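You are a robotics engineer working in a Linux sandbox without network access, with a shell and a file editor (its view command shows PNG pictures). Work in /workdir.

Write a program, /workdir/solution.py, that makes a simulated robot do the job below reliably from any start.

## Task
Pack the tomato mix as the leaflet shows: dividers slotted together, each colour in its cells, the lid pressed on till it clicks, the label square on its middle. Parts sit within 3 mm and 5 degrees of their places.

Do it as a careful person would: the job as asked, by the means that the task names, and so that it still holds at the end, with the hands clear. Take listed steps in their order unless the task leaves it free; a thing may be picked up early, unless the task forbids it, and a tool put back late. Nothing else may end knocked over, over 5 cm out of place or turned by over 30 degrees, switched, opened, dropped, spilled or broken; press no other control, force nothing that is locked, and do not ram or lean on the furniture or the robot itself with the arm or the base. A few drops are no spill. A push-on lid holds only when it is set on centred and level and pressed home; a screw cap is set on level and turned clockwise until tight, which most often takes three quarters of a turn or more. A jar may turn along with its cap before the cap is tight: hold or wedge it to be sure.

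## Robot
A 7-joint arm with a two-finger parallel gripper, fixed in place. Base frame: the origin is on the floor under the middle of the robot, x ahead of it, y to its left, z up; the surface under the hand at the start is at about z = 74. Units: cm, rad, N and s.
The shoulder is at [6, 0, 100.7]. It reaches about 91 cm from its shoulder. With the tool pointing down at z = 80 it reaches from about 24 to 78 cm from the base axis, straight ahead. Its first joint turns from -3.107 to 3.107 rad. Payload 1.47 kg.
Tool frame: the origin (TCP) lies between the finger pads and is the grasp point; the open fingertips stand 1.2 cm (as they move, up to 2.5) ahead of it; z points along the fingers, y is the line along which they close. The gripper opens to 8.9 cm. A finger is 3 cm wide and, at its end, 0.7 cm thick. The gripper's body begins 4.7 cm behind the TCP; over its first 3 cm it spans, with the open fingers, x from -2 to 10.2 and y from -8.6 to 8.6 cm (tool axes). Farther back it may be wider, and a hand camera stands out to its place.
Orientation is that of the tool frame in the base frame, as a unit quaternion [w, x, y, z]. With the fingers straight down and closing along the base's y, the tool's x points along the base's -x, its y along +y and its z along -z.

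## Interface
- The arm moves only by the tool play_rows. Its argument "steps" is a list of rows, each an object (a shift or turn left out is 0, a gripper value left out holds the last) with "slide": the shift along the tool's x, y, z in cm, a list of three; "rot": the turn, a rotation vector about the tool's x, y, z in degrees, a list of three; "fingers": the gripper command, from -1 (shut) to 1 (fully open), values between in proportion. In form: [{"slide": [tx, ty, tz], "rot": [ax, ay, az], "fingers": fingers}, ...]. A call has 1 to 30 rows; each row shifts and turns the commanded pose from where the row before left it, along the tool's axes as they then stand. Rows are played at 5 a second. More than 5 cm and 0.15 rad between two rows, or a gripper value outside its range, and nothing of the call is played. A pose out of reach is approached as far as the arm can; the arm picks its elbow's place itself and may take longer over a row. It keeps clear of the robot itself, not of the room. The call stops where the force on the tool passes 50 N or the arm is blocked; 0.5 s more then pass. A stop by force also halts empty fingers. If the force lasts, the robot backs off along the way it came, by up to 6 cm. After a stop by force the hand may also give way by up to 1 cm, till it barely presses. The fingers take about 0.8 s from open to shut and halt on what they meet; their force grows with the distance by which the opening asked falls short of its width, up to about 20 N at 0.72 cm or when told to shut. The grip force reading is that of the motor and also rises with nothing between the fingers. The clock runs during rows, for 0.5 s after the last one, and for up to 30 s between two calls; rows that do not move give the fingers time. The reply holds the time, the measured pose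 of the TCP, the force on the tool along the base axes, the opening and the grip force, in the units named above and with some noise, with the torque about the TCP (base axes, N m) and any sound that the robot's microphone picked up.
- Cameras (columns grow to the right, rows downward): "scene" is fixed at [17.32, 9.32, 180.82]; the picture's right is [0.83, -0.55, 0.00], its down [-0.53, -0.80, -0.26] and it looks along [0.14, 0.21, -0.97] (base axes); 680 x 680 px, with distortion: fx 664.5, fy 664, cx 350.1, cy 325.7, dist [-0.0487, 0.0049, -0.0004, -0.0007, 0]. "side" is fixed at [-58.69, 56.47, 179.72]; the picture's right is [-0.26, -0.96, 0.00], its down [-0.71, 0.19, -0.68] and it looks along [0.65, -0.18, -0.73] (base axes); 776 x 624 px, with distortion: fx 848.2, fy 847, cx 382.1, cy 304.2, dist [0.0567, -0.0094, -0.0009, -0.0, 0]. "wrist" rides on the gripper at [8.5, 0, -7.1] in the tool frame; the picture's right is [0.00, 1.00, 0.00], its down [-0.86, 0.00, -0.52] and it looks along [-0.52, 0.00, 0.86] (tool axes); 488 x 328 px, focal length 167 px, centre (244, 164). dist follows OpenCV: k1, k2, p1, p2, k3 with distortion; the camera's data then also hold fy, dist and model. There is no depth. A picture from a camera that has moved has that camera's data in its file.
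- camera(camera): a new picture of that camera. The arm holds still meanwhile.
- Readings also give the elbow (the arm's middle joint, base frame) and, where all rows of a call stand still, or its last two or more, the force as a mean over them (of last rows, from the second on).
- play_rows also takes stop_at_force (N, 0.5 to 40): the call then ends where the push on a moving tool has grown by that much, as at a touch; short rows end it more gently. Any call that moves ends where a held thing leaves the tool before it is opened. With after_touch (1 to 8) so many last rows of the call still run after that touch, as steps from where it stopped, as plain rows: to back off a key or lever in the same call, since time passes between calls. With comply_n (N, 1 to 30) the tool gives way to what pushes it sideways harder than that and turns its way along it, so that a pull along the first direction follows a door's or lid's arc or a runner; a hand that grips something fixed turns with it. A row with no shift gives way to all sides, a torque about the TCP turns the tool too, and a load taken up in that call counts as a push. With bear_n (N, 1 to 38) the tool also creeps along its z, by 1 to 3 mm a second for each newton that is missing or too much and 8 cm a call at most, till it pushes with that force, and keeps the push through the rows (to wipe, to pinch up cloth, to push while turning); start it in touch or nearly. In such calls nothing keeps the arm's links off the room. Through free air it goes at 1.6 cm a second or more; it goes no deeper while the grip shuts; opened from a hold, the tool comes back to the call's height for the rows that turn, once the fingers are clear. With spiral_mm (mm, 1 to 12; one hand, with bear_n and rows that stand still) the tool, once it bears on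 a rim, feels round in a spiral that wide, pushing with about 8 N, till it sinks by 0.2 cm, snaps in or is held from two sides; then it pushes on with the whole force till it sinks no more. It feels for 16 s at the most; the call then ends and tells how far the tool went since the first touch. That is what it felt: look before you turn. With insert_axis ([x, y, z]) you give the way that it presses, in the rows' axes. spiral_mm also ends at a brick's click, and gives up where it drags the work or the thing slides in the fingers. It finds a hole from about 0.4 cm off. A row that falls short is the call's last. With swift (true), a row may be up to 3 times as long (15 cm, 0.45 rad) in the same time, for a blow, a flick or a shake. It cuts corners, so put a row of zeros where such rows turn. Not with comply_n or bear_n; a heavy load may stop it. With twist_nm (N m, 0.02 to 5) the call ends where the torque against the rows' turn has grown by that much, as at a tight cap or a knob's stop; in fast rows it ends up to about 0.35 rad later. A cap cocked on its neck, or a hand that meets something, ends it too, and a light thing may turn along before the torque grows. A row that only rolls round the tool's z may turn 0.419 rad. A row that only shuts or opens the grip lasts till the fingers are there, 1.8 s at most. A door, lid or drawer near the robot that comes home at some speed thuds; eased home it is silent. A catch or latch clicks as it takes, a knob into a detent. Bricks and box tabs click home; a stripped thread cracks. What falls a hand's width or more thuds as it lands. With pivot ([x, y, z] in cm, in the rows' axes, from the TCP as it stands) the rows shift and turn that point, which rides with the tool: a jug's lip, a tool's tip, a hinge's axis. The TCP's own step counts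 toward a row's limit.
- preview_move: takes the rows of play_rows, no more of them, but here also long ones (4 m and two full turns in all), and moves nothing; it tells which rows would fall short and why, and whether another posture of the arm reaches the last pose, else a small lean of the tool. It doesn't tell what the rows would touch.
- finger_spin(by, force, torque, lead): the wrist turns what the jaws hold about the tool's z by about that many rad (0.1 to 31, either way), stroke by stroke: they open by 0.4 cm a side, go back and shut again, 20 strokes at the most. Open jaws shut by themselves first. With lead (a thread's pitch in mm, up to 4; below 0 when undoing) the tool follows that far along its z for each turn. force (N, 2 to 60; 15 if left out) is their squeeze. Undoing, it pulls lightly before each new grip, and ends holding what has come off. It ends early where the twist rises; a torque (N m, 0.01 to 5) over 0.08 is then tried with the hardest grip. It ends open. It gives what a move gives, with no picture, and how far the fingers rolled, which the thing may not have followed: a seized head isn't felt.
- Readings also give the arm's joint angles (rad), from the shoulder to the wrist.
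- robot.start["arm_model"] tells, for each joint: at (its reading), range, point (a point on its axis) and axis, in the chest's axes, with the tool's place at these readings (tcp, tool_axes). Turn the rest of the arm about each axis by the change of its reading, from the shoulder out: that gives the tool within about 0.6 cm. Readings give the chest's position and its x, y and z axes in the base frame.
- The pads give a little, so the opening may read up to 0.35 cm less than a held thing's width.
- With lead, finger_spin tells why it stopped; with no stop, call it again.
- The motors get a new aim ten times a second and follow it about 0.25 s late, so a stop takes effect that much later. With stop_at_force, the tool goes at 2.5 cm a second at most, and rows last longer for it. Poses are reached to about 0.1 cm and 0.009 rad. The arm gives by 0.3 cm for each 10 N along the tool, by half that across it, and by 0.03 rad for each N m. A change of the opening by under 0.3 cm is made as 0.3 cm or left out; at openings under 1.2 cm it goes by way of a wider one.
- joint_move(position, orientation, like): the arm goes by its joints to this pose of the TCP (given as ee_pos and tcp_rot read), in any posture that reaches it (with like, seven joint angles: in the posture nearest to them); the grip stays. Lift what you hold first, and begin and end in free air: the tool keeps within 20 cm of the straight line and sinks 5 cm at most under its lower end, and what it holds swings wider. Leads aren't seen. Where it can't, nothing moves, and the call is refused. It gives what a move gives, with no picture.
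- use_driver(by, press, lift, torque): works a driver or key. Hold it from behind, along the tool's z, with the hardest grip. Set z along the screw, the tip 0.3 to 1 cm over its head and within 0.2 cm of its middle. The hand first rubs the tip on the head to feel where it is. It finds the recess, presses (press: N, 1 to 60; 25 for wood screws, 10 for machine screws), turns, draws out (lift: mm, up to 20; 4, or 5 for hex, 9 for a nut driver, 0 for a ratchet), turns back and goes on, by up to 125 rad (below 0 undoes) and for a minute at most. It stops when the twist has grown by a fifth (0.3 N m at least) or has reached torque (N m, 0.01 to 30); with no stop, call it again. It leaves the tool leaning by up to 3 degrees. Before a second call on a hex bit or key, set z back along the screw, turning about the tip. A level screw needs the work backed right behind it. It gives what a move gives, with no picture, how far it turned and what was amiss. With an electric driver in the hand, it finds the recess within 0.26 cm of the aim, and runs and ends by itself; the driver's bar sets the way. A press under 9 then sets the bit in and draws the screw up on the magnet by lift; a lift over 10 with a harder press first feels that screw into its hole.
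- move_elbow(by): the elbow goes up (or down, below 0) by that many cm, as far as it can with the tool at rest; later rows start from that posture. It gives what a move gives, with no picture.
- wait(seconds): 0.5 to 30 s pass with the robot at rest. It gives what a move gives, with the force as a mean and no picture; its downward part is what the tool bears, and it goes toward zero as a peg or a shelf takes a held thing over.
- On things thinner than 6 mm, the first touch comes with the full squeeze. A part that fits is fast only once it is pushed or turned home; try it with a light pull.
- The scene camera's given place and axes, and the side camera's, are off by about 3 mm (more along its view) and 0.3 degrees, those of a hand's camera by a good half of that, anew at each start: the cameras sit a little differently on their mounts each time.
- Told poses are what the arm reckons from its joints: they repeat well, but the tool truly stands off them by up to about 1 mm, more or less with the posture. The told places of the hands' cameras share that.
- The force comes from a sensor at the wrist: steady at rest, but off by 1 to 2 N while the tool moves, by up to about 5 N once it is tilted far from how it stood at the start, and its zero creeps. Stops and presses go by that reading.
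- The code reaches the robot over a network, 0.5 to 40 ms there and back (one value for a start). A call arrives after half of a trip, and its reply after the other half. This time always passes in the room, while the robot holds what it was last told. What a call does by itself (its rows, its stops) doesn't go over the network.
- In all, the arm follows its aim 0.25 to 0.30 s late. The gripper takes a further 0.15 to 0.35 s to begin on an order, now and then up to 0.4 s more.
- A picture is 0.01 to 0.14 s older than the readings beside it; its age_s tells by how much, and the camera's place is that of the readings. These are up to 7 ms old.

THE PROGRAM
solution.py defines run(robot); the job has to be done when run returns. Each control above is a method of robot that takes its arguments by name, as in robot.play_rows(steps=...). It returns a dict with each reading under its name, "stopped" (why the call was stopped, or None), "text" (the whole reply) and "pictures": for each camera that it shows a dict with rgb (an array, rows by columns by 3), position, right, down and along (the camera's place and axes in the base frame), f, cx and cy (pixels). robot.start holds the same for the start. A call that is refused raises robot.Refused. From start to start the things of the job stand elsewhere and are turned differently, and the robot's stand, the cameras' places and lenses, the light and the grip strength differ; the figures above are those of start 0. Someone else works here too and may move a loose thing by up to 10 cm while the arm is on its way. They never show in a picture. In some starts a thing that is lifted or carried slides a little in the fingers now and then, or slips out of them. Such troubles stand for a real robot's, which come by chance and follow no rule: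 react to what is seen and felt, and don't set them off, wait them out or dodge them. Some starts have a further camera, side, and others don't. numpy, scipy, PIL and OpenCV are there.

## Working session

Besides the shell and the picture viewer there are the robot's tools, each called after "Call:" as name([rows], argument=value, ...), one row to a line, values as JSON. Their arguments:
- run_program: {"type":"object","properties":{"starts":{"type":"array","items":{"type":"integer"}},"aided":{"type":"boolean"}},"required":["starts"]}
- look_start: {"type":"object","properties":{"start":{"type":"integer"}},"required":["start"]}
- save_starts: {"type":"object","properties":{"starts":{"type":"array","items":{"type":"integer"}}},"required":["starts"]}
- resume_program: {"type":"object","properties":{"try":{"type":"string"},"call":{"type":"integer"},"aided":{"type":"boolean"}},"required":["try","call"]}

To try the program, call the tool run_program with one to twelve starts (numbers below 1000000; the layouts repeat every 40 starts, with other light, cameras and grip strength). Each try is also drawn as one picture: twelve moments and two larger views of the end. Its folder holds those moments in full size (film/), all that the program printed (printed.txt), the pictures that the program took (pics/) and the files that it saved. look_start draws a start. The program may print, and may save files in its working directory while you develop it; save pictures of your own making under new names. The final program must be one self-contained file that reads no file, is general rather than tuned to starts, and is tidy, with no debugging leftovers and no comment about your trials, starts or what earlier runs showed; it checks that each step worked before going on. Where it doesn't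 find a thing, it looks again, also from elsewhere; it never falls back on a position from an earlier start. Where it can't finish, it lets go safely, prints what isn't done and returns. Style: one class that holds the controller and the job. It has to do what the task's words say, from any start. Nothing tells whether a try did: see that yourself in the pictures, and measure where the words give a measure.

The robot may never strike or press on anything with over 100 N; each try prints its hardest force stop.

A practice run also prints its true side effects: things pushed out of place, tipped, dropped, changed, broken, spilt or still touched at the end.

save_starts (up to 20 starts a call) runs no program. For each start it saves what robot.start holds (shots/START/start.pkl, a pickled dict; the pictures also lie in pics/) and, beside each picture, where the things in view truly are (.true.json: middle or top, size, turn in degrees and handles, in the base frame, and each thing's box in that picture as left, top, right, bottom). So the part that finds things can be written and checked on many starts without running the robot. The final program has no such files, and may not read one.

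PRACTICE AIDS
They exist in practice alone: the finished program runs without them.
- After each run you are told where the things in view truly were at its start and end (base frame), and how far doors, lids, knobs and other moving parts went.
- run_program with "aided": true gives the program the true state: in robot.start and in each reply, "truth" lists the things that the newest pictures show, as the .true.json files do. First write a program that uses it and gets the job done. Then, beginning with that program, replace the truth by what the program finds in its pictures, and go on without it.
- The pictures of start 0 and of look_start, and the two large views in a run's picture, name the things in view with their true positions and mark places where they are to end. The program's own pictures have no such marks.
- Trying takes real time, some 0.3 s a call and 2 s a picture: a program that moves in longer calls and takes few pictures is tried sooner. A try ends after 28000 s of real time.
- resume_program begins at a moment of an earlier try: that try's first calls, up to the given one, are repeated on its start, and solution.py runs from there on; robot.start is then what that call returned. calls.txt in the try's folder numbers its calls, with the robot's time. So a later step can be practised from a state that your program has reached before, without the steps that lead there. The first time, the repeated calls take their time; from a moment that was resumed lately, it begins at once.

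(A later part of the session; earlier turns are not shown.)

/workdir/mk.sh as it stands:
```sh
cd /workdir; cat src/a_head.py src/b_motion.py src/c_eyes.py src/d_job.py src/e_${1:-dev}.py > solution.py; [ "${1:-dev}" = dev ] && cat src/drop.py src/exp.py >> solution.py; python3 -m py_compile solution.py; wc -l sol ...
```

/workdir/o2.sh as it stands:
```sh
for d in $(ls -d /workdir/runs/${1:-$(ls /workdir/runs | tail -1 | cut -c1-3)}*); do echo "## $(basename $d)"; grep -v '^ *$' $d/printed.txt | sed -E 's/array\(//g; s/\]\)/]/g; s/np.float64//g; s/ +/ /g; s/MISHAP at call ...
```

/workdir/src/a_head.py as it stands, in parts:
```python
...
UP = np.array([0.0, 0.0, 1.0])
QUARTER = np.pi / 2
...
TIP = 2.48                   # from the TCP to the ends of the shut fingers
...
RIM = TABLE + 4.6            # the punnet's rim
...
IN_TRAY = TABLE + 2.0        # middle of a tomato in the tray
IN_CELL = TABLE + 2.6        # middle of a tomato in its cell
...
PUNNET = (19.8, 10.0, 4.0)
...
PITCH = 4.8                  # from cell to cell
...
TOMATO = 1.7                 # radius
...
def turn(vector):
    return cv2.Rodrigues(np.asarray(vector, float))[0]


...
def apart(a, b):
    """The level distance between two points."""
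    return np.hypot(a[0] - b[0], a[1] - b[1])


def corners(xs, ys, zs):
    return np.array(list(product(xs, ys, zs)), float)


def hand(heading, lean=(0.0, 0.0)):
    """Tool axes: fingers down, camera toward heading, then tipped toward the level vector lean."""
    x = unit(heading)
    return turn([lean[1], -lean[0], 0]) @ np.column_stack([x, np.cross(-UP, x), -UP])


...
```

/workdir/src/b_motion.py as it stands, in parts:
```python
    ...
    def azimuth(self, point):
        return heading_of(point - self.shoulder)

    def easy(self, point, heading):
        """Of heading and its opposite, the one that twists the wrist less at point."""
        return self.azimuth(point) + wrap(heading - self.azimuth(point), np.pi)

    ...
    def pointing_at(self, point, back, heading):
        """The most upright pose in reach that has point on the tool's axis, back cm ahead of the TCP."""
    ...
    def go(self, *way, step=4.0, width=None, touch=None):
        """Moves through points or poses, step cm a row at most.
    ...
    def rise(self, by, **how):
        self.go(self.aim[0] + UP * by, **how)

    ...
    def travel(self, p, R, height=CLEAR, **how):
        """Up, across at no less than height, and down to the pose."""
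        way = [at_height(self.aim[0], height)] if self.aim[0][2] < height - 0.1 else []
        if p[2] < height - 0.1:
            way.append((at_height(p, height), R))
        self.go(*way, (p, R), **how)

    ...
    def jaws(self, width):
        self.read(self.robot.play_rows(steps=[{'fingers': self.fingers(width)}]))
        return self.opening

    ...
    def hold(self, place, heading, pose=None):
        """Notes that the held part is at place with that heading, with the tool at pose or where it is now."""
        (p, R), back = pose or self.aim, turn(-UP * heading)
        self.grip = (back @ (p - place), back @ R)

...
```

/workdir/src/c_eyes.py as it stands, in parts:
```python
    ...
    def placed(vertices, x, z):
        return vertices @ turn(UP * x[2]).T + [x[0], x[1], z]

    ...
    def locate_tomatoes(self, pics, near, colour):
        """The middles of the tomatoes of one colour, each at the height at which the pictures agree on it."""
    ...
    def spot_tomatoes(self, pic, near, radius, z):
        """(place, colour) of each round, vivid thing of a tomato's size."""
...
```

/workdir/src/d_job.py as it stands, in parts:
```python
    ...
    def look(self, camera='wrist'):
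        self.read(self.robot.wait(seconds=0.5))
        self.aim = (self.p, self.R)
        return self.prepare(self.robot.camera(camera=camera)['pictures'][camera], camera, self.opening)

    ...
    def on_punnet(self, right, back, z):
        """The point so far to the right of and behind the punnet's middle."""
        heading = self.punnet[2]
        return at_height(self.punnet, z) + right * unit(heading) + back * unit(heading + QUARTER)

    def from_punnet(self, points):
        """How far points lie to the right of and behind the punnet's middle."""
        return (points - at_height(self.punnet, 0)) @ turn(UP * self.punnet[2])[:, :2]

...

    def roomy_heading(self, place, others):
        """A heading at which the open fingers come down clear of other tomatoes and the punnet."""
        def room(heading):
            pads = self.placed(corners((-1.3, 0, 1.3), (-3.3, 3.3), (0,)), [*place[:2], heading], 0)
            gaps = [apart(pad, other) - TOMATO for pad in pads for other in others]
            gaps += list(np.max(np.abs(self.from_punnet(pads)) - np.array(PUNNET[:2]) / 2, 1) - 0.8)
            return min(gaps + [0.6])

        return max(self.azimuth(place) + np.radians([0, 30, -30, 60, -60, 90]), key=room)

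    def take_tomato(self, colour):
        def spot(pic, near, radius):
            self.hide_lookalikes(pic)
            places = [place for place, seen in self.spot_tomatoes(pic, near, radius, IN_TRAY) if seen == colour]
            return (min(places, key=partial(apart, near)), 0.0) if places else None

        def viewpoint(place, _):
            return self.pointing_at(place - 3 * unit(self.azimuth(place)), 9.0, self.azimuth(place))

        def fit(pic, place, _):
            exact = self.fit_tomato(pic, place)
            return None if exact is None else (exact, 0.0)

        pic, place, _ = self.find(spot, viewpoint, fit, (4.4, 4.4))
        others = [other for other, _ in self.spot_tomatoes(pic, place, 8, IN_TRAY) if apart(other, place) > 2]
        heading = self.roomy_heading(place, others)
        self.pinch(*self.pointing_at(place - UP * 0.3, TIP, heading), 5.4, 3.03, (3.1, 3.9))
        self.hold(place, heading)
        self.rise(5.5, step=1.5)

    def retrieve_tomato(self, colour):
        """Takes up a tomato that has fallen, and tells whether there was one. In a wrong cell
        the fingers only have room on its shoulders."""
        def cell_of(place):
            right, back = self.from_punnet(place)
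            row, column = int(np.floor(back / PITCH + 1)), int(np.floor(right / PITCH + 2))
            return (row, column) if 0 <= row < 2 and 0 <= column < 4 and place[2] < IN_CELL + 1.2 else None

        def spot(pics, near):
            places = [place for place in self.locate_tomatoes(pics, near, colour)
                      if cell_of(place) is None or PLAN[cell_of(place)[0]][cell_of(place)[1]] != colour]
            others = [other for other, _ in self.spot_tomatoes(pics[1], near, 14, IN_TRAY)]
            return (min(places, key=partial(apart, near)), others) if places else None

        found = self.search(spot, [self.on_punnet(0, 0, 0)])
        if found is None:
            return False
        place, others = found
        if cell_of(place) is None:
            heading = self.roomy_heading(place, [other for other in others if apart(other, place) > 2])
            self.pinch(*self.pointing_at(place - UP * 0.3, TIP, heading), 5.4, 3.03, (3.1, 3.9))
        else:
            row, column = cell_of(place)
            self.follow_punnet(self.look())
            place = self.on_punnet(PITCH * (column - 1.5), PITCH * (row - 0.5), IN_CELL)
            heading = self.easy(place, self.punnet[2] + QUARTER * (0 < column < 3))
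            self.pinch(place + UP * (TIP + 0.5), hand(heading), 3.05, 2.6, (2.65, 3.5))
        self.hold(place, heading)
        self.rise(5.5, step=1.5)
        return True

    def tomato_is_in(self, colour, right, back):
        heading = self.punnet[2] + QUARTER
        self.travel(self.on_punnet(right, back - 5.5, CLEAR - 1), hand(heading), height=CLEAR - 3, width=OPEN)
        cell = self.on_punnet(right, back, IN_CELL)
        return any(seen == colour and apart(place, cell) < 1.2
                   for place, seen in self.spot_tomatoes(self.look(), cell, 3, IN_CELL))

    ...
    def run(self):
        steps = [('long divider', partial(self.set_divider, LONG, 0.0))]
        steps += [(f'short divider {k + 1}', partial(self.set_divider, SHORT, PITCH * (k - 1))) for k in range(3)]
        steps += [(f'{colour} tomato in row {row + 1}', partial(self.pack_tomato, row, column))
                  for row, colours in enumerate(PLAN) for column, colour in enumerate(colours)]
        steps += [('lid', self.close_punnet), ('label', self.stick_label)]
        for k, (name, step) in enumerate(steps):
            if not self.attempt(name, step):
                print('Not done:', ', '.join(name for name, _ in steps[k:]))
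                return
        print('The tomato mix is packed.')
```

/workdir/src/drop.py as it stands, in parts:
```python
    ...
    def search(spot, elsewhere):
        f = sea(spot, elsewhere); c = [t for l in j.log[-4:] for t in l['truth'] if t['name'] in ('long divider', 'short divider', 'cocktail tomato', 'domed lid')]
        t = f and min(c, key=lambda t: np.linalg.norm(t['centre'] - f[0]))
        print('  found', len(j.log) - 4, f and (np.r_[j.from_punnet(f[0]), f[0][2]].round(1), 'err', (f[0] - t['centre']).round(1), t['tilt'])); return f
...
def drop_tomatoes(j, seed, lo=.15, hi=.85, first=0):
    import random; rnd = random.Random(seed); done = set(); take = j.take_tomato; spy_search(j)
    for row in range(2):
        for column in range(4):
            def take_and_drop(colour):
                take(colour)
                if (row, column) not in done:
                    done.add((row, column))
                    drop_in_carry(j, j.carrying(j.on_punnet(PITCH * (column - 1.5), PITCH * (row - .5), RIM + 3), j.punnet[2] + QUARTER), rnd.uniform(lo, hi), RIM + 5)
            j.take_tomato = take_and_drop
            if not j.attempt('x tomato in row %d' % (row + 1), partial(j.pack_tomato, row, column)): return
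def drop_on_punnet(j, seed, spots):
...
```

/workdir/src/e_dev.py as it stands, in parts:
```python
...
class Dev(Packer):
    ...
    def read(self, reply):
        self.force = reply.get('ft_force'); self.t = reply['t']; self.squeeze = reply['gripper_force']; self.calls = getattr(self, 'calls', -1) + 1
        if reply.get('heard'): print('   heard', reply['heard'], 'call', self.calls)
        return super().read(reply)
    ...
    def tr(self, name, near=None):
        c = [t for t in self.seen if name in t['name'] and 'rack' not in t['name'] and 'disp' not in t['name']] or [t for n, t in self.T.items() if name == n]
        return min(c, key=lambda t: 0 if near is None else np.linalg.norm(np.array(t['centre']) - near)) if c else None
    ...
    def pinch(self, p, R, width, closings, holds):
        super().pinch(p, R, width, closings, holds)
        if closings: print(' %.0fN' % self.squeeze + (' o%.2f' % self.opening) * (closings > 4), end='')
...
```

```bash
cd /workdir && cp -r src src_bak4 && cat > src/exp.py <<'EOF'
RESUME = ('050_start32', 130)
def experiment(j):
    j.grip = None
    place = j.on_punnet(-1.5 * PITCH, .5 * PITCH, IN_CELL)
    for twist, w, push in ((0, 3.0, 9), (0, 2.8, 9), (QUARTER, 3.0, 9), (QUARTER, 2.8, 9), (0, 3.2, 9), (QUARTER, 3.2, 9)):
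        h = j.easy(place, j.punnet[2] + twist)
        j.travel(place + UP * (TIP + 4), hand(h), height=RIM + 5, width=w); j.jaws(w); o = j.opening
        j.go(place + UP * (TIP + 2.2)); j.go(place + UP * (TIP - 1), step=.1, touch=push); z = j.p[2] - TIP; f = np.array(j.force) @ turn(UP * h)
        o1 = j.opening; j.jaws(w - .7); o2, g = j.opening, j.squeeze; z2 = j.p[2] - TIP
        try: j.rise(2.0, step=.5)
        except RuntimeError as e: print(e)
        j.look(); t = j.tr('cocktail tomato', place)
        print('twist %.0f w %.1f o %.2f tips %.2f %.2f f' % (np.degrees(twist), w, o, z, z2), f.round(1), 'o %.2f -> %.2f %.0fN' % (o1, o2, g), 'tomato', j.from_punnet(np.array(t['centre'])).round(1), t['centre'][2], t['tilt'])
        if t['centre'][2] > 77.5: j.rise(-1.6, step=.5)
        j.jaws(w + .2); j.rise(3)
EOF
sh mk.sh
```

```text
1694 solution.py
```

Call:
resume_program(try="050_start32", call=130, aided=true)

```text
start 32: the program ran to its end; ended at 275 s after 60 calls; force stops 0; side effects: none; picture: runs/052_start32/film.png
truly, at the start (base frame, cm): long divider middle [65.0, 10.9, 76.1], turned -68.0 degrees; short divider middle [53.9, 6.4, 76.1], turned -68.0 degrees; short divider middle [57.6, 7.9, 76.1], turned -68.0 degrees; short divider middle [61.3, 9.4, 76.1], turned -68.0 degrees; cocktail tomato middle [36.7, 53.7, 76.0], turned -129.0 degrees; cocktail tomato middle [40.1, 68.5, 76.0], turned -82.0 degrees; cocktail tomato middle [27.2, 52.7, 76.0], turned -35.0 degrees; cocktail tomato middle [41.1, 59.0, 76.0], turned 12.0 degrees; cocktail tomato middle [45.4, 64.2, 76.0], turned 59.0 degrees; cocktail tomato middle [31.5, 58.0, 76.0], turned 106.0 degrees; cocktail tomato middle [35.8, 63.3, 76.0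], turned 153.0 degrees; cocktail tomato middle [32.4, 48.4, 76.0], turned -160.0 degrees; tomato label middle [15.5, 66.9, 81.0], turned -54.0 degrees; domed lid middle [67.8, 25.1, 75.0], turned -44.0 degrees; divider rack middle [59.4, 8.6, 74.7], turned -68.0 degrees; cell punnet middle [44.5, 33.9, 76.6], turned -45.0 degrees
truly, at the end (base frame, cm): long divider middle [44.4, 34.0, 76.5], turned -45.0 degrees; short divider middle [41.0, 37.5, 76.5], turned 45.0 degrees; short divider middle [44.4, 34.0, 76.5], turned 45.0 degrees; short divider middle [47.8, 30.6, 76.5], turned 45.0 degrees; cocktail tomato middle [41.2, 40.8, 76.6], turned -137.0 degrees; cocktail tomato middle [40.1, 68.5, 76.0], turned -82.0 degrees; cocktail tomato middle [27.2, 52.7, 76.0], turned -35.0 degrees; cocktail tomato middle [41.1, 59.0, 76.0], turned 12.0 degrees; cocktail tomato middle [45.4, 64.2, 76.0], turned 59.0 degrees; cocktail tomato middle [31.5, 58.0, 76.0], turned 106.0 degrees; cocktail tomato middle [35.8, 63.3, 76.0], turned 153.0 degrees; cocktail tomato middle [32.4, 48.4, 76.0], turned -160.0 degrees; tomato label middle [15.5, 66.9, 81.0], turned -54.0 degrees; domed lid middle [67.8, 25.1, 75.0], turned -44.0 degrees; cell punnet middle [44.4, 34.0, 76.6], turned -45.0 degrees; pulp tray middle [36.3, 58.5, 74.7], turned -39.0 degrees
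7.79 77.85 f [-0.   0.6  1.6] o 2.75 -> 2.21 2N tomato [-7.1  2.4] 76.6 0
twist 90 w 3.0 o 2.96 tips 77.80 77.83 f [ 0.  -0.1  1.8] o 2.96 -> 2.31 1N tomato [-7.3  2.3] 76.6 0
twist 90 w 2.8 o 2.75 tips 77.82 77.87 f [ 0.  -0.1  2.5] o 2.75 -> 2.08 0N tomato [-7.3  2.3] 76.6 0
twist 0 w 3.2 o 3.28 tips 77.75 77.80 f [0.5 1.2 3.2] o 3.28 -> 2.52 1N tomato [-7.3  2.3] 76.6 0
twist 90 w 3.2 o 3.36 tips 77.97 77.89 f [ 0.1 -0.5  2.8] o 3.09 -> 2.48 0N tomato [-7.5  2.3] 76.6 0
t 275.1 calls 190 []
```

```bash
cd /workdir && grep -v '^ *$' runs/$(ls runs | tail -1)/printed.txt
```

```text
twist 0 w 3.0 o 2.96 tips 77.82 77.84 f [0.1 0.4 1.7] o 2.96 -> 2.29 1N tomato [-7.   2.4] 76.6 0
twist 0 w 2.8 o 2.75 tips 77.79 77.85 f [-0.   0.6  1.6] o 2.75 -> 2.21 2N tomato [-7.1  2.4] 76.6 0
twist 90 w 3.0 o 2.96 tips 77.80 77.83 f [ 0.  -0.1  1.8] o 2.96 -> 2.31 1N tomato [-7.3  2.3] 76.6 0
twist 90 w 2.8 o 2.75 tips 77.82 77.87 f [ 0.  -0.1  2.5] o 2.75 -> 2.08 0N tomato [-7.3  2.3] 76.6 0
twist 0 w 3.2 o 3.28 tips 77.75 77.80 f [0.5 1.2 3.2] o 3.28 -> 2.52 1N tomato [-7.3  2.3] 76.6 0
twist 90 w 3.2 o 3.36 tips 77.97 77.89 f [ 0.1 -0.5  2.8] o 3.09 -> 2.48 0N tomato [-7.5  2.3] 76.6 0
t 275.1 calls 190 []
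```

```bash
cd /workdir && cat ed.py && python3 - <<'EOF'
from ed import *
s=open(D).read()
a=s.index('    def retrieve_tomato'); b=s.index('    def tomato_is_in')
new='''    def retrieve_tomato(self, colour):
        """Takes up a tomato that has fallen, and tells whether there was one."""
        def cell_colour(place):
            right, back = self.from_punnet(place)
            row, column = int(np.floor(back / PITCH + 1)), int(np.floor(right / PITCH + 2))
            return PLAN[row][column] if 0 <= row < 2 and 0 <= column < 4 and place[2] < IN_CELL + 1.2 else None

        def spot(pics, near):
            places = [place for place in self.locate_tomatoes(pics, near, colour) if cell_colour(place) != colour]
            others = [other for other, _ in self.spot_tomatoes(pics[1], near, 14, IN_TRAY)]
            return (min(places, key=partial(apart, near)), others) if places else None

        found = self.search(spot, [self.on_punnet(0, 0, 0)])
        if found is None:
            return False
        place, others = found
        if cell_colour(place) is not None:
            raise RuntimeError('it lies in a wrong cell, where the fingers have no room')
        self.lift_tomato(place, others)
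        return True

'''
s=s[:a]+new+s[b:]
old=s[s.index("        others = [other for other, _ in self.spot_tomatoes(pic, place, 8, IN_TRAY) if apart(other, place) > 2]"):s.index('    def retrieve_tomato')]
s=s.replace(old,'''        self.lift_tomato(place, [other for other, _ in self.spot_tomatoes(pic, place, 8, IN_TRAY)])

''')
old=s[s.index('    def roomy_heading'):s.index('    def take_tomato')]
s=s.replace(old,'''    def lift_tomato(self, place, others):
        """Picks a tomato up, with the fingers turned to come down clear of the others and of the punnet."""
        def room(heading):
            pads = self.placed(corners((-1.3, 0, 1.3), (-3.3, 3.3), (0,)), [*place[:2], heading], 0)
            gaps = [apart(pad, other) - TOMATO for pad in pads for other in others if apart(other, place) > 2]
            if place[2] < RIM:
                gaps += list(np.max(np.abs(self.from_punnet(pads)) - np.array(PUNNET[:2]) / 2, 1) - 0.8)
            return min(gaps + [0.6])

        heading = max(self.azimuth(place) + np.radians([0, 30, -30, 60, -60, 90]), key=room)
        self.pinch(*self.pointing_at(place - UP * 0.3, TIP, heading), 5.4, 3.03, (3.1, 3.9))
        self.hold(place, heading)
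        self.rise(5.5, step=1.5)

''')
s=s.replace('''        steps += [(f'{colour} tomato in row {row + 1}', partial(self.pack_tomato, row, column))
                  for row, colours in enumerate(PLAN) for column, colour in enumerate(colours)]''','''        steps += [(f'{PLAN[row][column]} tomato in row {row + 1}', partial(self.pack_tomato, row, column))
                  for column, row in product(range(4), range(2))]''')
open(D,'w').write(s)
s=open('src/drop.py').read()
s=s.replace('''    for row in range(2):
        for column in range(4):''','''    for column in range(4):
        for row in range(2):''')
open('src/drop.py','w').write(s)
EOF
sed -i 's/end=.\\n. \* (column + row == 4))/end="\\n" * (column + row == 4))/' src/e_dev.py
cat > src/exp.py <<'EOF'
RESUME = ('047_start32', 115)
def experiment(j):
    drop_on_punnet(j, 0, [None, None, (-7.2, -0.3), (-9.5, 2.0), (-4.8, 0.2), (-5.0, -2.2), (-2.0, 4.6), (2.0, -2.6)])
EOF
sh mk.sh
```

```text
def sub(path, old, new):
    s = open(path).read()
    assert s.count(old) == 1, (path, s.count(old), old[:60])
    open(path, 'w').write(s.replace(old, new))
A, B, C, D, E = ('/workdir/src/%s.py' % n for n in ('a_head', 'b_motion', 'c_eyes', 'd_job', 'e_dev'))
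1672 solution.py
```

Call:
resume_program(try="047_start32", call=115, aided=true)

```text
start 32: the program ran to its end; ended at 665 s after 353 calls; force stops 0; side effects: none; picture: runs/053_start32/film.png
truly, at the start (base frame, cm): long divider middle [65.0, 10.9, 76.1], turned -68.0 degrees; short divider middle [53.9, 6.4, 76.1], turned -68.0 degrees; short divider middle [57.6, 7.9, 76.1], turned -68.0 degrees; short divider middle [61.3, 9.4, 76.1], turned -68.0 degrees; cocktail tomato middle [36.7, 53.7, 76.0], turned -129.0 degrees; cocktail tomato middle [40.1, 68.5, 76.0], turned -82.0 degrees; cocktail tomato middle [27.2, 52.7, 76.0], turned -35.0 degrees; cocktail tomato middle [41.1, 59.0, 76.0], turned 12.0 degrees; cocktail tomato middle [45.4, 64.2, 76.0], turned 59.0 degrees; cocktail tomato middle [31.5, 58.0, 76.0], turned 106.0 degrees; cocktail tomato middle [35.8, 63.3, 76.0], turned 153.0 degrees; cocktail tomato middle [32.4, 48.4, 76.0], turned -160.0 degrees; tomato label middle [15.5, 66.9, 81.0], turned -54.0 degrees; domed lid middle [67.8, 25.1, 75.0], turned -44.0 degrees; divider rack middle [59.4, 8.6, 74.7], turned -68.0 degrees; cell punnet middle [44.5, 33.9, 76.6], turned -45.0 degrees
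truly, at the end (base frame, cm): long divider middle [44.8, 34.0, 76.5], turned -45.0 degrees; short divider middle [41.3, 37.4, 76.5], turned 45.0 degrees; short divider middle [44.8, 33.9, 76.5], turned 45.0 degrees; short divider middle [48.2, 30.5, 76.5], turned 45.0 degrees; cocktail tomato middle [38.1, 37.2, 76.6], turned -143.0 degrees; cocktail tomato middle [51.6, 30.5, 76.6], turned -65.0 degrees; cocktail tomato middle [41.5, 40.7, 76.6], turned -64.0 degrees; cocktail tomato middle [45.1, 37.3, 76.7], turned 28.0 degrees; cocktail tomato middle [44.5, 30.4, 76.6], turned -47.0 degrees; cocktail tomato middle [48.4, 27.6, 76.6], turned 50.0 degrees; cocktail tomato middle [48.3, 33.6, 76.7], turned 139.0 degrees; cocktail tomato middle [42.0, 33.7, 76.6], turned -171.0 degrees; tomato label middle [15.5, 66.9, 81.0], turned -54.0 degrees; domed lid middle [67.8, 25.1, 75.0], turned -44.0 degrees; cell punnet middle [44.8, 33.9, 76.6], turned -45.0 degrees; divider rack middle [59.4, 8.6, 74.7], turned -68.0 degrees
DROP at (-2.0, 4.6)
   MISHAP at call 385 log 51 [46.5 38.3 83.8] [ 0.6  0.4  0.2  1.9 -0.1  0.8  0. ]
  found 52 (array([-1.9,  3.7, 79.9]), 'err', array([-0.2, -0.3, -0.1]), 17)
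 8N (-0.20 0.49 z76.6 y5 t0) 6Nx tomato in row 2: DROP at (2.0, -2.6)
   MISHAP at call 434 log 60 [43.9 30.1 83.6] [ 0.4  0.1  0.3  2.4  0.   0.3 -0.1]
  found 61 (array([ 2.1, -2.5, 79.8]), 'err', array([ 0.1, -0. ,  0. ]), 0)
 6N (0.01 -0.00 z76.6 y-20 t0)
t 665.4 calls 468 [115, 138, 156, 200, 249, 298, 370, 419]
```

```bash
cd /workdir && sh o2.sh
```

```text
## 053_start32
 8N (0.13 0.00 z76.6 y-7 t0) 6N (0.13 0.00 z76.6 y-19 t0) 7N
x tomato in row 1: DROP at (-7.2 -0.3)  @166  found 11 ([-7.2 -0.3 79.6] err [ 0.2 -0.  0. ] 9)  6N (0.07 0.20 z76.6 y-35 t0) 7N
x tomato in row 2: DROP at (-9.5 2.0)  @215  found 20 ([-8.2 0.8 79.7] err [ 0.1 -0.2 0.1] 60)  7N (0.19 0.20 z76.7 y-17 t69) 6N
x tomato in row 1: DROP at (-4.8 0.2)  @264  found 29 ([-4.8 0.2 79.9] err [ 0.1 -0.1 0.3] 0)  8N (-0.13 -0.28 z76.6 y-2 t0) 8N
x tomato in row 2: DROP at (-5.0 -2.2)  @313  found 38 ([-3.7 -1.8 79.7] err [ 1.4 -0.7 0.1] 5)  pinch touch 0.58x tomato in row 2: the fingers met something on the way down  @336  found 43 ([-3.6 -2.  79.5] err [ 0.6 -0.4 0. ] 15)  8N (0.28 -0.13 z76.7 y4 t38) 6N
x tomato in row 1: DROP at (-2.0 4.6)  @385  found 52 ([-1.9 3.7 79.9] err [-0.2 -0.3 -0.1] 17)  8N (-0.20 0.49 z76.6 y5 t0) 6N
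x tomato in row 2: DROP at (2.0 -2.6)  @434  found 61 ([ 2.1 -2.5 79.8] err [ 0.1 -0.  0. ] 0)  6N (0.01 -0.00 z76.6 y-20 t0) t 665.4 calls 468 [115 138 156 200 249 298 370 419] 
```

```bash
cd /workdir && ls runs/053_start32 runs/047_start32; head -5 runs/047_start32/calls.txt | cut -c1-300; du -sh runs; df -h . | tail -1
```

```text
runs/047_start32:
calls.txt
film
film.png
log.pkl
pics
printed.txt
solution.py

runs/053_start32:
calls.txt
film
film.png
log.pkl
pics
printed.txt
solution.py
1 3.5 s joint_move
2 4.6 s wait
3 4.6 s camera
4 6.9 s joint_move
5 8.0 s wait
3.4G	runs
/dev/vda        252G  5.0G   77G   7% /
```

```bash
cd /workdir && sh mk.sh run
```

```text
1551 solution.py
```

Call:
run_program(starts=[45,76,79,70,68,44,50,51,53,71])

```text
start 45: the program ran to its end; ended at 466 s after 332 calls; force stops 0; side effects: none; picture: runs/054_start45/film.png
truly, at the start (base frame, cm): long divider middle [50.5, 16.7, 76.1], turned -64.0 degrees; short divider middle [39.7, 11.4, 76.1], turned -64.0 degrees; short divider middle [43.3, 13.2, 76.1], turned -64.0 degrees; short divider middle [46.9, 14.9, 76.1], turned -64.0 degrees; cocktail tomato middle [22.9, 53.0, 76.0], turned -145.0 degrees; cocktail tomato middle [30.2, 66.4, 76.0], turned -98.0 degrees; cocktail tomato middle [13.4, 54.7, 76.0], turned -51.0 degrees; cocktail tomato middle [28.5, 56.9, 76.0], turned -4.0 degrees; cocktail tomato middle [34.0, 60.8, 76.0], turned 43.0 degrees; cocktail tomato middle [19.0, 58.6, 76.0], turned 90.0 degrees; cocktail tomato middle [24.6, 62.5, 76.0], turned 137.0 degrees; cocktail tomato middle [17.3, 49.1, 76.0], turned -176.0 degrees; tomato label middle [0.1, 61.7, 81.0], turned -56.0 degrees; domed lid middle [63.1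, 29.9, 75.0], turned -35.0 degrees; cell punnet middle [33.9, 37.5, 76.6], turned -45.0 degrees; divider rack middle [45.1, 14.1, 74.7], turned -64.0 degrees
truly, at the end (base frame, cm): long divider middle [33.9, 37.7, 76.5], turned 135.0 degrees; short divider middle [30.5, 41.2, 76.5], turned 45.0 degrees; short divider middle [37.4, 34.3, 76.5], turned 45.0 degrees; short divider middle [34.0, 37.7, 76.5], turned 45.0 degrees; cocktail tomato middle [27.1, 41.1, 76.6], turned -165.0 degrees; cocktail tomato middle [40.6, 34.3, 76.6], turned -126.0 degrees; cocktail tomato middle [33.9, 34.3, 76.6], turned -91.0 degrees; cocktail tomato middle [33.7, 41.1, 76.6], turned -28.0 degrees; cocktail tomato middle [30.6, 44.6, 76.6], turned 21.0 degrees; cocktail tomato middle [37.2, 31.0, 76.6], turned 55.0 degrees; cocktail tomato middle [37.2, 37.7, 76.6], turned 119.0 degrees; cocktail tomato middle [30.5, 37.6, 76.6], turned 157.0 degrees; tomato label middle [34.0, 37.6, 80.0], turned -45.0 degrees; domed lid middle [33.9, 37.7, 79.0], turned 135.0 degrees; cell punnet middle [33.9, 37.7, 76.6], turned -45.0 degrees; pulp tray middle [23.7, 57.8, 74.7], turned -55.0 degrees
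The tomato mix is packed.

start 76: the program ran to its end; ended at 457 s after 332 calls; force stops 0; side effects: none; picture: runs/054_start76/film.png
truly, at the start (base frame, cm): long divider middle [56.3, 8.6, 76.1], turned -48.0 degrees; short divider middle [47.4, 0.6, 76.1], turned -48.0 degrees; short divider middle [50.3, 3.3, 76.1], turned -48.0 degrees; short divider middle [53.3, 6.0, 76.1], turned -48.0 degrees; cocktail tomato middle [14.9, 45.3, 76.0], turned -133.0 degrees; cocktail tomato middle [19.3, 59.8, 76.0], turned -86.0 degrees; cocktail tomato middle [5.2, 45.0, 76.0], turned -39.0 degrees; cocktail tomato middle [19.5, 50.2, 76.0], turned 8.0 degrees; cocktail tomato middle [24.2, 55.1, 76.0], turned 55.0 degrees; cocktail tomato middle [9.9, 49.9, 76.0], turned 102.0 degrees; cocktail tomato middle [14.6, 54.9, 76.0], turned 149.0 degrees; cocktail tomato middle [10.2, 40.3, 76.0], turned -164.0 degrees; tomato label middle [3.2, 57.1, 81.0], turned -22.0 degrees; domed lid middle [68.4, 21.4, 75.0], turned -33.0 degrees; divider rack middle [51.8, 4.6, 74.7], turned -48.0 degrees; cell punnet middle [37.5, 33.9, 76.6], turned -45.0 degrees
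truly, at the end (base frame, cm): long divider middle [37.6, 34.1, 76.5], turned 135.0 degrees; short divider middle [41.0, 30.7, 76.5], turned 45.0 degrees; short divider middle [37.6, 34.1, 76.5], turned 45.0 degrees; short divider middle [34.1, 37.5, 76.5], turned 45.0 degrees; cocktail tomato middle [30.7, 37.3, 76.6], turned -173.0 degrees; cocktail tomato middle [44.2, 30.5, 76.6], turned -120.0 degrees; cocktail tomato middle [37.5, 30.6, 76.6], turned -87.0 degrees; cocktail tomato middle [37.5, 37.5, 76.6], turned -28.0 degrees; cocktail tomato middle [34.2, 40.8, 76.6], turned 28.0 degrees; cocktail tomato middle [40.9, 27.2, 76.6], turned 60.0 degrees; cocktail tomato middle [40.9, 33.9, 76.6], turned 118.0 degrees; cocktail tomato middle [34.2, 34.0, 76.6], turned 151.0 degrees; tomato label middle [37.6, 34.1, 80.0], turned -45.0 degrees; domed lid middle [37.6, 34.1, 79.0], turned 135.0 degrees; cell punnet middle [37.6, 34.1, 76.6], turned -45.0 degrees; pulp tray middle [14.7, 50.1, 74.7], turned -43.0 degrees
The tomato mix is packed.

start 79: the program ran to its end; ended at 434 s after 332 calls; force stops 0; side effects: none; picture: runs/054_start79/film.png
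truly, at the start (base frame, cm): long divider middle [59.7, 11.9, 76.1], turned -33.0 degrees; short divider middle [53.1, 1.9, 76.1], turned -33.0 degrees; short divider middle [55.3, 5.3, 76.1], turned -33.0 degrees; short divider middle [57.5, 8.6, 76.1], turned -33.0 degrees; cocktail tomato middle [24.4, 41.8, 76.0], turned -127.0 degrees; cocktail tomato middle [27.3, 56.8, 76.0], turned -80.0 degrees; cocktail tomato middle [14.9, 40.5, 76.0], turned -33.0 degrees; cocktail tomato middle [28.6, 47.2, 76.0], turned 14.0 degrees; cocktail tomato middle [32.7, 52.6, 76.0], turned 61.0 degrees; cocktail tomato middle [19.0, 46.0, 76.0], turned 108.0 degrees; cocktail tomato middle [23.2, 51.4, 76.0], turned 155.0 degrees; cocktail tomato middle [20.3, 36.4, 76.0], turned -158.0 degrees; tomato label middle [6.9, 56.5, 81.0], turned -68.0 degrees; domed lid middle [75.3, 17.1, 75.0], turned 159.0 degrees; cell punnet middle [41.0, 30.4, 76.6], turned -45.0 degrees; pulp tray middle [23.8, 46.6, 74.7], turned -37.0 degrees
truly, at the end (base frame, cm): long divider middle [41.0, 30.7, 76.5], turned -45.0 degrees; short divider middle [37.5, 34.0, 76.5], turned 45.0 degrees; short divider middle [41.0, 30.6, 76.5], turned 45.0 degrees; short divider middle [44.4, 27.2, 76.5], turned 45.0 degrees; cocktail tomato middle [34.3, 34.0, 76.6], turned -146.0 degrees; cocktail tomato middle [47.7, 27.2, 76.6], turned -97.0 degrees; cocktail tomato middle [40.9, 27.1, 76.6], turned -60.0 degrees; cocktail tomato middle [41.0, 34.0, 76.6], turned -4.0 degrees; cocktail tomato middle [37.8, 37.4, 76.6], turned 49.0 degrees; cocktail tomato middle [44.4, 23.8, 76.6], turned 85.0 degrees; cocktail tomato middle [44.3, 30.6, 76.6], turned 126.0 degrees; cocktail tomato middle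 [37.6, 30.5, 76.6], turned -179.0 degrees; tomato label middle [41.1, 30.6, 80.0], turned -45.0 degrees; domed lid middle [41.0, 30.6, 79.0], turned 135.0 degrees; cell punnet middle [41.0, 30.6, 76.6], turned -45.0 degrees; pulp tray middle [23.8, 46.6, 74.7], turned -37.0 degrees
The tomato mix is packed.

start 70: the program ran to its end; ended at 456 s after 334 calls; force stops 0; side effects: none; picture: runs/054_start70/film.png
truly, at the start (base frame, cm): long divider middle [44.9, -27.4, 76.1], turned -119.0 degrees; short divider middle [34.3, -21.6, 76.1], turned -119.0 degrees; short divider middle [37.8, -23.5, 76.1], turned -119.0 degrees; short divider middle [41.3, -25.5, 76.1], turned -119.0 degrees; cocktail tomato middle [40.8, 20.6, 76.0], turned -177.0 degrees; cocktail tomato middle [54.1, 28.0, 76.0], turned -130.0 degrees; cocktail tomato middle [33.7, 27.1, 76.0], turned -83.0 degrees; cocktail tomato middle [47.6, 20.9, 76.0], turned -36.0 degrees; cocktail tomato middle [54.4, 21.2, 76.0], turned 11.0 degrees; cocktail tomato middle [40.5, 27.4, 76.0], turned 58.0 degrees; cocktail tomato middle [47.3, 27.7, 76.0], turned 105.0 degrees; cocktail tomato middle [34.0, 20.3, 76.0], turned 152.0 degrees; tomato label middle [54.5, 43.7, 81.0], turned -97.0 degrees; domed lid middle [64.7, -21.8, 75.0], turned 121.0 degrees; pulp tray middle [44.0, 24.1, 74.7], turned -87.0 degrees; cell punnet middle [45.5, 2.5, 76.6], turned -90.0 degrees
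truly, at the end (base frame, cm): long divider middle [45.7, 2.4, 76.5], turned 90.0 degrees; short divider middle [45.7, 7.2, 76.5], turned 0.0 degrees; short divider middle [45.7, -2.5, 76.5], turned 0.0 degrees; short divider middle [45.6, 2.4, 76.5], turned 0.0 degrees; cocktail tomato middle [43.2, 9.6, 76.6], turned 149.0 degrees; cocktail tomato middle [48.0, -4.9, 76.6], turned -160.0 degrees; cocktail tomato middle [43.0, -0.1, 76.6], turned -128.0 degrees; cocktail tomato middle [48.0, 4.6, 76.6], turned -66.0 degrees; cocktail tomato middle [48.0, 9.4, 76.6], turned -11.0 degrees; cocktail tomato middle [43.3, -4.9, 76.6], turned 20.0 degrees; cocktail tomato middle [47.9, -0.2, 76.6], turned 74.0 degrees; cocktail tomato middle [43.2, 4.8, 76.6], turned 113.0 degrees; tomato label middle [45.8, 2.4, 80.0], turned -90.0 degrees; domed lid middle [45.7, 2.4, 79.0], turned -90.0 degrees; cell punnet middle [45.7, 2.4, 76.6], turned -90.0 degrees; pulp tray middle [44.0, 24.1, 74.7], turned -87.0 degrees
The tomato mix is packed.

start 68: the program ran to its end; ended at 461 s after 346 calls; force stops 0; side effects: none; picture: runs/054_start68/film.png
truly, at the start (base frame, cm): long divider middle [58.6, 8.2, 76.1], turned -42.0 degrees; short divider middle [50.6, -0.7, 76.1], turned -42.0 degrees; short divider middle [53.3, 2.2, 76.1], turned -42.0 degrees; short divider middle [55.9, 5.2, 76.1], turned -42.0 degrees; cocktail tomato middle [20.8, 42.3, 76.0], turned -128.0 degrees; cocktail tomato middle [23.8, 57.2, 76.0], turned -81.0 degrees; cocktail tomato middle [11.2, 41.2, 76.0], turned -34.0 degrees; cocktail tomato middle [25.0, 47.7, 76.0], turned 13.0 degrees; cocktail tomato middle [29.2, 53.0, 76.0], turned 60.0 degrees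; cocktail tomato middle [15.4, 46.5, 76.0], turned 107.0 degrees; cocktail tomato middle [19.6, 51.9, 76.0], turned 154.0 degrees; cocktail tomato middle [16.6, 37.0, 76.0], turned -159.0 degrees; tomato label middle [8.0, 62.7, 81.0], turned -70.0 degrees; domed lid middle [82.1, 20.8, 75.0], turned -119.0 degrees; divider rack middle [54.6, 3.7, 74.7], turned -42.0 degrees; cell punnet middle [41.0, 30.4, 76.6], turned -45.0 degrees
truly, at the end (base frame, cm): long divider middle [41.1, 30.5, 76.5], turned -45.0 degrees; short divider middle [37.7, 34.0, 76.5], turned 45.0 degrees; short divider middle [41.1, 30.5, 76.5], turned 45.0 degrees; short divider middle [44.5, 27.1, 76.5], turned 45.0 degrees; cocktail tomato middle [34.4, 33.7, 76.6], turned -154.0 degrees; cocktail tomato middle [47.8, 27.1, 76.6], turned -106.0 degrees; cocktail tomato middle [41.1, 27.0, 76.6], turned -69.0 degrees; cocktail tomato middle [41.2, 33.9, 76.6], turned -11.0 degrees; cocktail tomato middle [37.8, 37.3, 76.6], turned 47.0 degrees; cocktail tomato middle [44.5, 23.6, 76.6], turned 77.0 degrees; cocktail tomato middle [44.5, 30.5, 76.6], turned 119.0 degrees; cocktail tomato middle [37.8, 30.5, 76.6], turned 172.0 degrees; tomato label middle [41.2, 30.5, 80.0], turned -45.0 degrees; domed lid middle [41.1, 30.5, 79.0], turned 135.0 degrees; cell punnet middle [41.1, 30.5, 76.6], turned -45.0 degrees; pulp tray middle [20.2, 47.1, 74.7], turned -38.0 degrees
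The tomato mix is packed.

start 44: the program ran to its end; ended at 452 s after 334 calls; force stops 0; side effects: none; picture: runs/054_start44/film.png
truly, at the start (base frame, cm): long divider middle [46.7, 20.7, 76.1], turned -43.0 degrees; short divider middle [38.5, 11.9, 76.1], turned -43.0 degrees; short divider middle [41.2, 14.8, 76.1], turned -43.0 degrees; short divider middle [43.9, 17.8, 76.1], turned -43.0 degrees; cocktail tomato middle [13.4, 50.9, 76.0], turned -138.0 degrees; cocktail tomato middle [18.9, 65.1, 76.0], turned -91.0 degrees; cocktail tomato middle [3.8, 51.4, 76.0], turned -44.0 degrees; cocktail tomato middle [18.4, 55.5, 76.0], turned 3.0 degrees; cocktail tomato middle [23.5, 60.0, 76.0], turned 50.0 degrees; cocktail tomato middle [8.8, 55.9, 76.0], turned 97.0 degrees; cocktail tomato middle [13.9, 60.5, 76.0], turned 144.0 degrees; cocktail tomato middle [8.4, 46.3, 76.0], turned -169.0 degrees; tomato label middle [6.8, 78.1, 81.0], turned -66.0 degrees; domed lid middle [68.9, 30.4, 75.0], turned 19.0 degrees; pulp tray middle [13.6, 55.7, 74.7], turned -48.0 degrees; cell punnet middle [30.4, 41.0, 76.6], turned -45.0 degrees
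truly, at the end (base frame, cm): long divider middle [30.6, 41.0, 76.5], turned 135.0 degrees; short divider middle [30.6, 41.0, 76.5], turned 45.0 degrees; short divider middle [34.0, 37.6, 76.5], turned 45.0 degrees; short divider middle [27.2, 44.5, 76.5], turned 45.0 degrees; cocktail tomato middle [23.9, 44.4, 76.6], turned -167.0 degrees; cocktail tomato middle [37.3, 37.7, 76.6], turned -128.0 degrees; cocktail tomato middle [30.5, 37.6, 76.6], turned -95.0 degrees; cocktail tomato middle [30.5, 44.4, 76.6], turned -23.0 degrees; cocktail tomato middle [27.3, 47.8, 76.6], turned 19.0 degrees; cocktail tomato middle [34.0, 34.3, 76.6], turned 48.0 degrees; cocktail tomato middle [34.1, 41.1, 76.6], turned 109.0 degrees; cocktail tomato middle [27.2, 41.0, 76.6], turned 155.0 degrees; tomato label middle [30.6, 41.0, 80.0], turned -43.0 degrees; domed lid middle [30.6, 41.0, 79.0], turned 135.0 degrees; cell punnet middle [30.6, 41.0, 76.6], turned -45.0 degrees; pulp tray middle [13.6, 55.7, 74.7], turned -48.0 degrees
The tomato mix is packed.

start 50: the program ran to its end; ended at 445 s after 332 calls; force stops 0; side effects: none; picture: runs/054_start50/film.png
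truly, at the start (base frame, cm): long divider middle [58.4, 9.6, 76.1], turned -52.0 degrees; short divider middle [48.9, 2.2, 76.1], turned -52.0 degrees; short divider middle [52.1, 4.6, 76.1], turned -52.0 degrees; short divider middle [55.2, 7.1, 76.1], turned -52.0 degrees; cocktail tomato middle [17.7, 44.0, 76.0], turned -135.0 degrees; cocktail tomato middle [22.6, 58.4, 76.0], turned -88.0 degrees; cocktail tomato middle [8.1, 44.0, 76.0], turned -41.0 degrees; cocktail tomato middle [22.6, 48.8, 76.0], turned 6.0 degrees; cocktail tomato middle [27.4, 53.6, 76.0], turned 53.0 degrees; cocktail tomato middle [12.9, 48.8, 76.0], turned 100.0 degrees; cocktail tomato middle [17.8, 53.6, 76.0], turned 147.0 degrees; cocktail tomato middle [12.9, 39.2, 76.0], turned -166.0 degrees; tomato label middle [19.5, 69.2, 81.0], turned -18.0 degrees; domed lid middle [68.0, 23.9, 75.0], turned -74.0 degrees; pulp tray middle [17.7, 48.8, 74.7], turned -45.0 degrees; cell punnet middle [37.5, 33.9, 76.6], turned -45.0 degrees
truly, at the end (base frame, cm): long divider middle [37.4, 34.2, 76.5], turned 135.0 degrees; short divider middle [40.9, 30.8, 76.5], turned 45.0 degrees; short divider middle [37.5, 34.2, 76.5], turned 45.0 degrees; short divider middle [34.0, 37.6, 76.5], turned 45.0 degrees; cocktail tomato middle [30.7, 37.5, 76.6], turned -173.0 degrees; cocktail tomato middle [44.2, 30.7, 76.6], turned -118.0 degrees; cocktail tomato middle [37.4, 30.9, 76.6], turned -84.0 degrees; cocktail tomato middle [37.4, 37.5, 76.6], turned -26.0 degrees; cocktail tomato middle [34.0, 40.9, 76.6], turned 30.0 degrees; cocktail tomato middle [40.6, 27.4, 76.6], turned 63.0 degrees; cocktail tomato middle [40.9, 34.2, 76.6], turned 121.0 degrees; cocktail tomato middle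 [34.0, 34.2, 76.6], turned 151.0 degrees; tomato label middle [37.4, 34.1, 80.0], turned -45.0 degrees; domed lid middle [37.5, 34.2, 79.0], turned -45.0 degrees; cell punnet middle [37.5, 34.2, 76.6], turned -45.0 degrees; pulp tray middle [17.7, 48.8, 74.7], turned -45.0 degrees
The tomato mix is packed.

start 51: the program ran to its end; ended at 501 s after 348 calls; force stops 0; side effects: none; picture: runs/054_start51/film.png
truly, at the start (base frame, cm): long divider middle [51.8, 14.5, 76.1], turned -58.0 degrees; short divider middle [41.6, 8.2, 76.1], turned -58.0 degrees; short divider middle [45.0, 10.3, 76.1], turned -58.0 degrees; short divider middle [48.4, 12.4, 76.1], turned -58.0 degrees; cocktail tomato middle [15.1, 52.9, 76.0], turned -123.0 degrees; cocktail tomato middle [16.7, 68.0, 76.0], turned -76.0 degrees; cocktail tomato middle [5.7, 50.8, 76.0], turned -29.0 degrees; cocktail tomato middle [18.8, 58.6, 76.0], turned 18.0 degrees; cocktail tomato middle [22.5, 64.3, 76.0], turned 65.0 degrees; cocktail tomato middle [9.4, 56.5, 76.0], turned 112.0 degrees; cocktail tomato middle [13.1, 62.3, 76.0], turned 159.0 degrees; cocktail tomato middle [11.5, 47.1, 76.0], turned -154.0 degrees; tomato label middle [-1.6, 65.6, 81.0], turned -17.0 degrees; domed lid middle [67.0, 30.3, 75.0], turned -164.0 degrees; cell punnet middle [30.4, 41.0, 76.6], turned -45.0 degrees; leaflet middle [54.1, 66.7, 87.3], turned -43.0 degrees
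truly, at the end (base frame, cm): long divider middle [30.4, 41.2, 76.5], turned 135.0 degrees; short divider middle [27.0, 44.6, 76.5], turned 45.0 degrees; short divider middle [30.4, 41.2, 76.5], turned 45.0 degrees; short divider middle [33.9, 37.8, 76.5], turned 45.0 degrees; cocktail tomato middle [23.6, 44.5, 76.6], turned -160.0 degrees; cocktail tomato middle [37.1, 37.9, 76.6], turned -109.0 degrees; cocktail tomato middle [30.3, 37.7, 76.6], turned -71.0 degrees; cocktail tomato middle [30.4, 44.5, 76.6], turned -17.0 degrees; cocktail tomato middle [27.0, 47.8, 76.6], turned 39.0 degrees; cocktail tomato middle [33.8, 34.4, 76.6], turned 75.0 degrees; cocktail tomato middle [33.8, 41.1, 76.6], turned 113.0 degrees; cocktail tomato middle [27.2, 41.2, 76.6], turned 167.0 degrees; tomato label middle [30.5, 41.3, 80.0], turned -45.0 degrees; domed lid middle [30.4, 41.2, 79.0], turned -45.0 degrees; cell punnet middle [30.4, 41.2, 76.6], turned -45.0 degrees; pulp tray middle [14.1, 57.6, 74.7], turned -33.0 degrees
lid: it slipped out of the fingers
The tomato mix is packed.

start 53: the program ran to its end; ended at 466 s after 334 calls; force stops 0; side effects: none; picture: runs/054_start53/film.png
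truly, at the start (base frame, cm): long divider middle [43.3, -24.5, 76.1], turned -109.0 degrees; short divider middle [32.0, -20.6, 76.1], turned -109.0 degrees; short divider middle [35.8, -21.9, 76.1], turned -109.0 degrees; short divider middle [39.6, -23.2, 76.1], turned -109.0 degrees; cocktail tomato middle [45.3, 22.3, 76.0], turned 178.0 degrees; cocktail tomato middle [59.1, 28.5, 76.0], turned -135.0 degrees; cocktail tomato middle [38.8, 29.3, 76.0], turned -88.0 degrees; cocktail tomato middle [52.1, 22.0, 76.0], turned -41.0 degrees; cocktail tomato middle [58.9, 21.7, 76.0], turned 6.0 degrees; cocktail tomato middle [45.6, 29.0, 76.0], turned 53.0 degrees; cocktail tomato middle [52.4, 28.8, 76.0], turned 100.0 degrees; cocktail tomato middle [38.5, 22.5, 76.0], turned 147.0 degrees; tomato label middle [51.0, 42.2, 81.0], turned -62.0 degrees; domed lid middle [60.5, -12.0, 75.0], turned 71.0 degrees; cell punnet middle [45.5, 2.5, 76.6], turned -90.0 degrees; pulp tray middle [48.8, 25.5, 74.7], turned -92.0 degrees
truly, at the end (base frame, cm): long divider middle [45.7, 2.5, 76.5], turned 90.0 degrees; short divider middle [45.7, 2.5, 76.5], turned 0.0 degrees; short divider middle [45.7, -2.3, 76.5], turned 0.0 degrees; short divider middle [45.7, 7.3, 76.5], turned 0.0 degrees; cocktail tomato middle [43.1, 9.6, 76.6], turned 143.0 degrees; cocktail tomato middle [47.8, -4.5, 76.6], turned -164.0 degrees; cocktail tomato middle [43.2, 0.2, 76.6], turned -132.0 degrees; cocktail tomato middle [48.0, 4.9, 76.6], turned -71.0 degrees; cocktail tomato middle [47.9, 9.5, 76.6], turned -16.0 degrees; cocktail tomato middle [43.0, -4.4, 76.6], turned 15.0 degrees; cocktail tomato middle [48.1, 0.1, 76.6], turned 71.0 degrees; cocktail tomato middle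 [43.2, 4.9, 76.6], turned 108.0 degrees; tomato label middle [45.8, 2.4, 80.0], turned -90.0 degrees; domed lid middle [45.7, 2.5, 79.0], turned 90.0 degrees; cell punnet middle [45.7, 2.5, 76.6], turned -90.0 degrees; pulp tray middle [48.8, 25.5, 74.7], turned -92.0 degrees
The tomato mix is packed.

start 71: the program ran to its end; ended at 467 s after 346 calls; force stops 0; side effects: none; picture: runs/054_start71/film.png
truly, at the start (base frame, cm): long divider middle [26.5, -60.2, 76.1], turned -132.0 degrees; short divider middle [17.6, -52.2, 76.1], turned -132.0 degrees; short divider middle [20.6, -54.9, 76.1], turned -132.0 degrees; short divider middle [23.5, -57.6, 76.1], turned -132.0 degrees; cocktail tomato middle [58.3, -24.6, 76.0], turned 140.0 degrees; cocktail tomato middle [73.1, -28.0, 76.0], turned -173.0 degrees; cocktail tomato middle [57.4, -15.0, 76.0], turned -126.0 degrees; cocktail tomato middle [63.6, -28.9, 76.0], turned -79.0 degrees; cocktail tomato middle [68.8, -33.2, 76.0], turned -32.0 degrees; cocktail tomato middle [62.7, -19.3, 76.0], turned 15.0 degrees; cocktail tomato middle [67.9, -23.7, 76.0], turned 62.0 degrees; cocktail tomato middle [53.1, -20.3, 76.0], turned 109.0 degrees; tomato label middle [86.2, -20.1, 81.0], turned -163.0 degrees; domed lid middle [32.8, -80.2, 75.0], turned -62.0 degrees; divider rack middle [22.0, -56.2, 74.7], turned -132.0 degrees; cell punnet middle [48.1, -44.5, 76.6], turned -135.0 degrees
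truly, at the end (base frame, cm): long divider middle [48.3, -44.6, 76.5], turned -135.0 degrees; short divider middle [51.7, -41.1, 76.5], turned -45.0 degrees; short divider middle [48.3, -44.6, 76.5], turned -45.0 degrees; short divider middle [44.8, -48.0, 76.5], turned -45.0 degrees; cocktail tomato middle [51.6, -37.8, 76.6], turned 122.0 degrees; cocktail tomato middle [44.8, -51.2, 76.6], turned 170.0 degrees; cocktail tomato middle [44.7, -44.4, 76.6], turned -153.0 degrees; cocktail tomato middle [51.5, -44.5, 76.6], turned -97.0 degrees; cocktail tomato middle [55.0, -41.3, 76.6], turned -44.0 degrees; cocktail tomato middle [40.9, -47.8, 76.6], turned -9.0 degrees; cocktail tomato middle [48.3, -48.0, 76.6], turned 36.0 degrees; cocktail tomato middle [48.1, -41.2, 76.6], turned 89.0 degrees; tomato label middle [48.3, -44.7, 80.0], turned -133.0 degrees; domed lid middle [48.3, -44.6, 79.0], turned -135.0 degrees; cell punnet middle [48.3, -44.6, 76.6], turned -135.0 degrees; pulp tray middle [63.1, -24.1, 74.7], turned -130.0 degrees
The tomato mix is packed.
```

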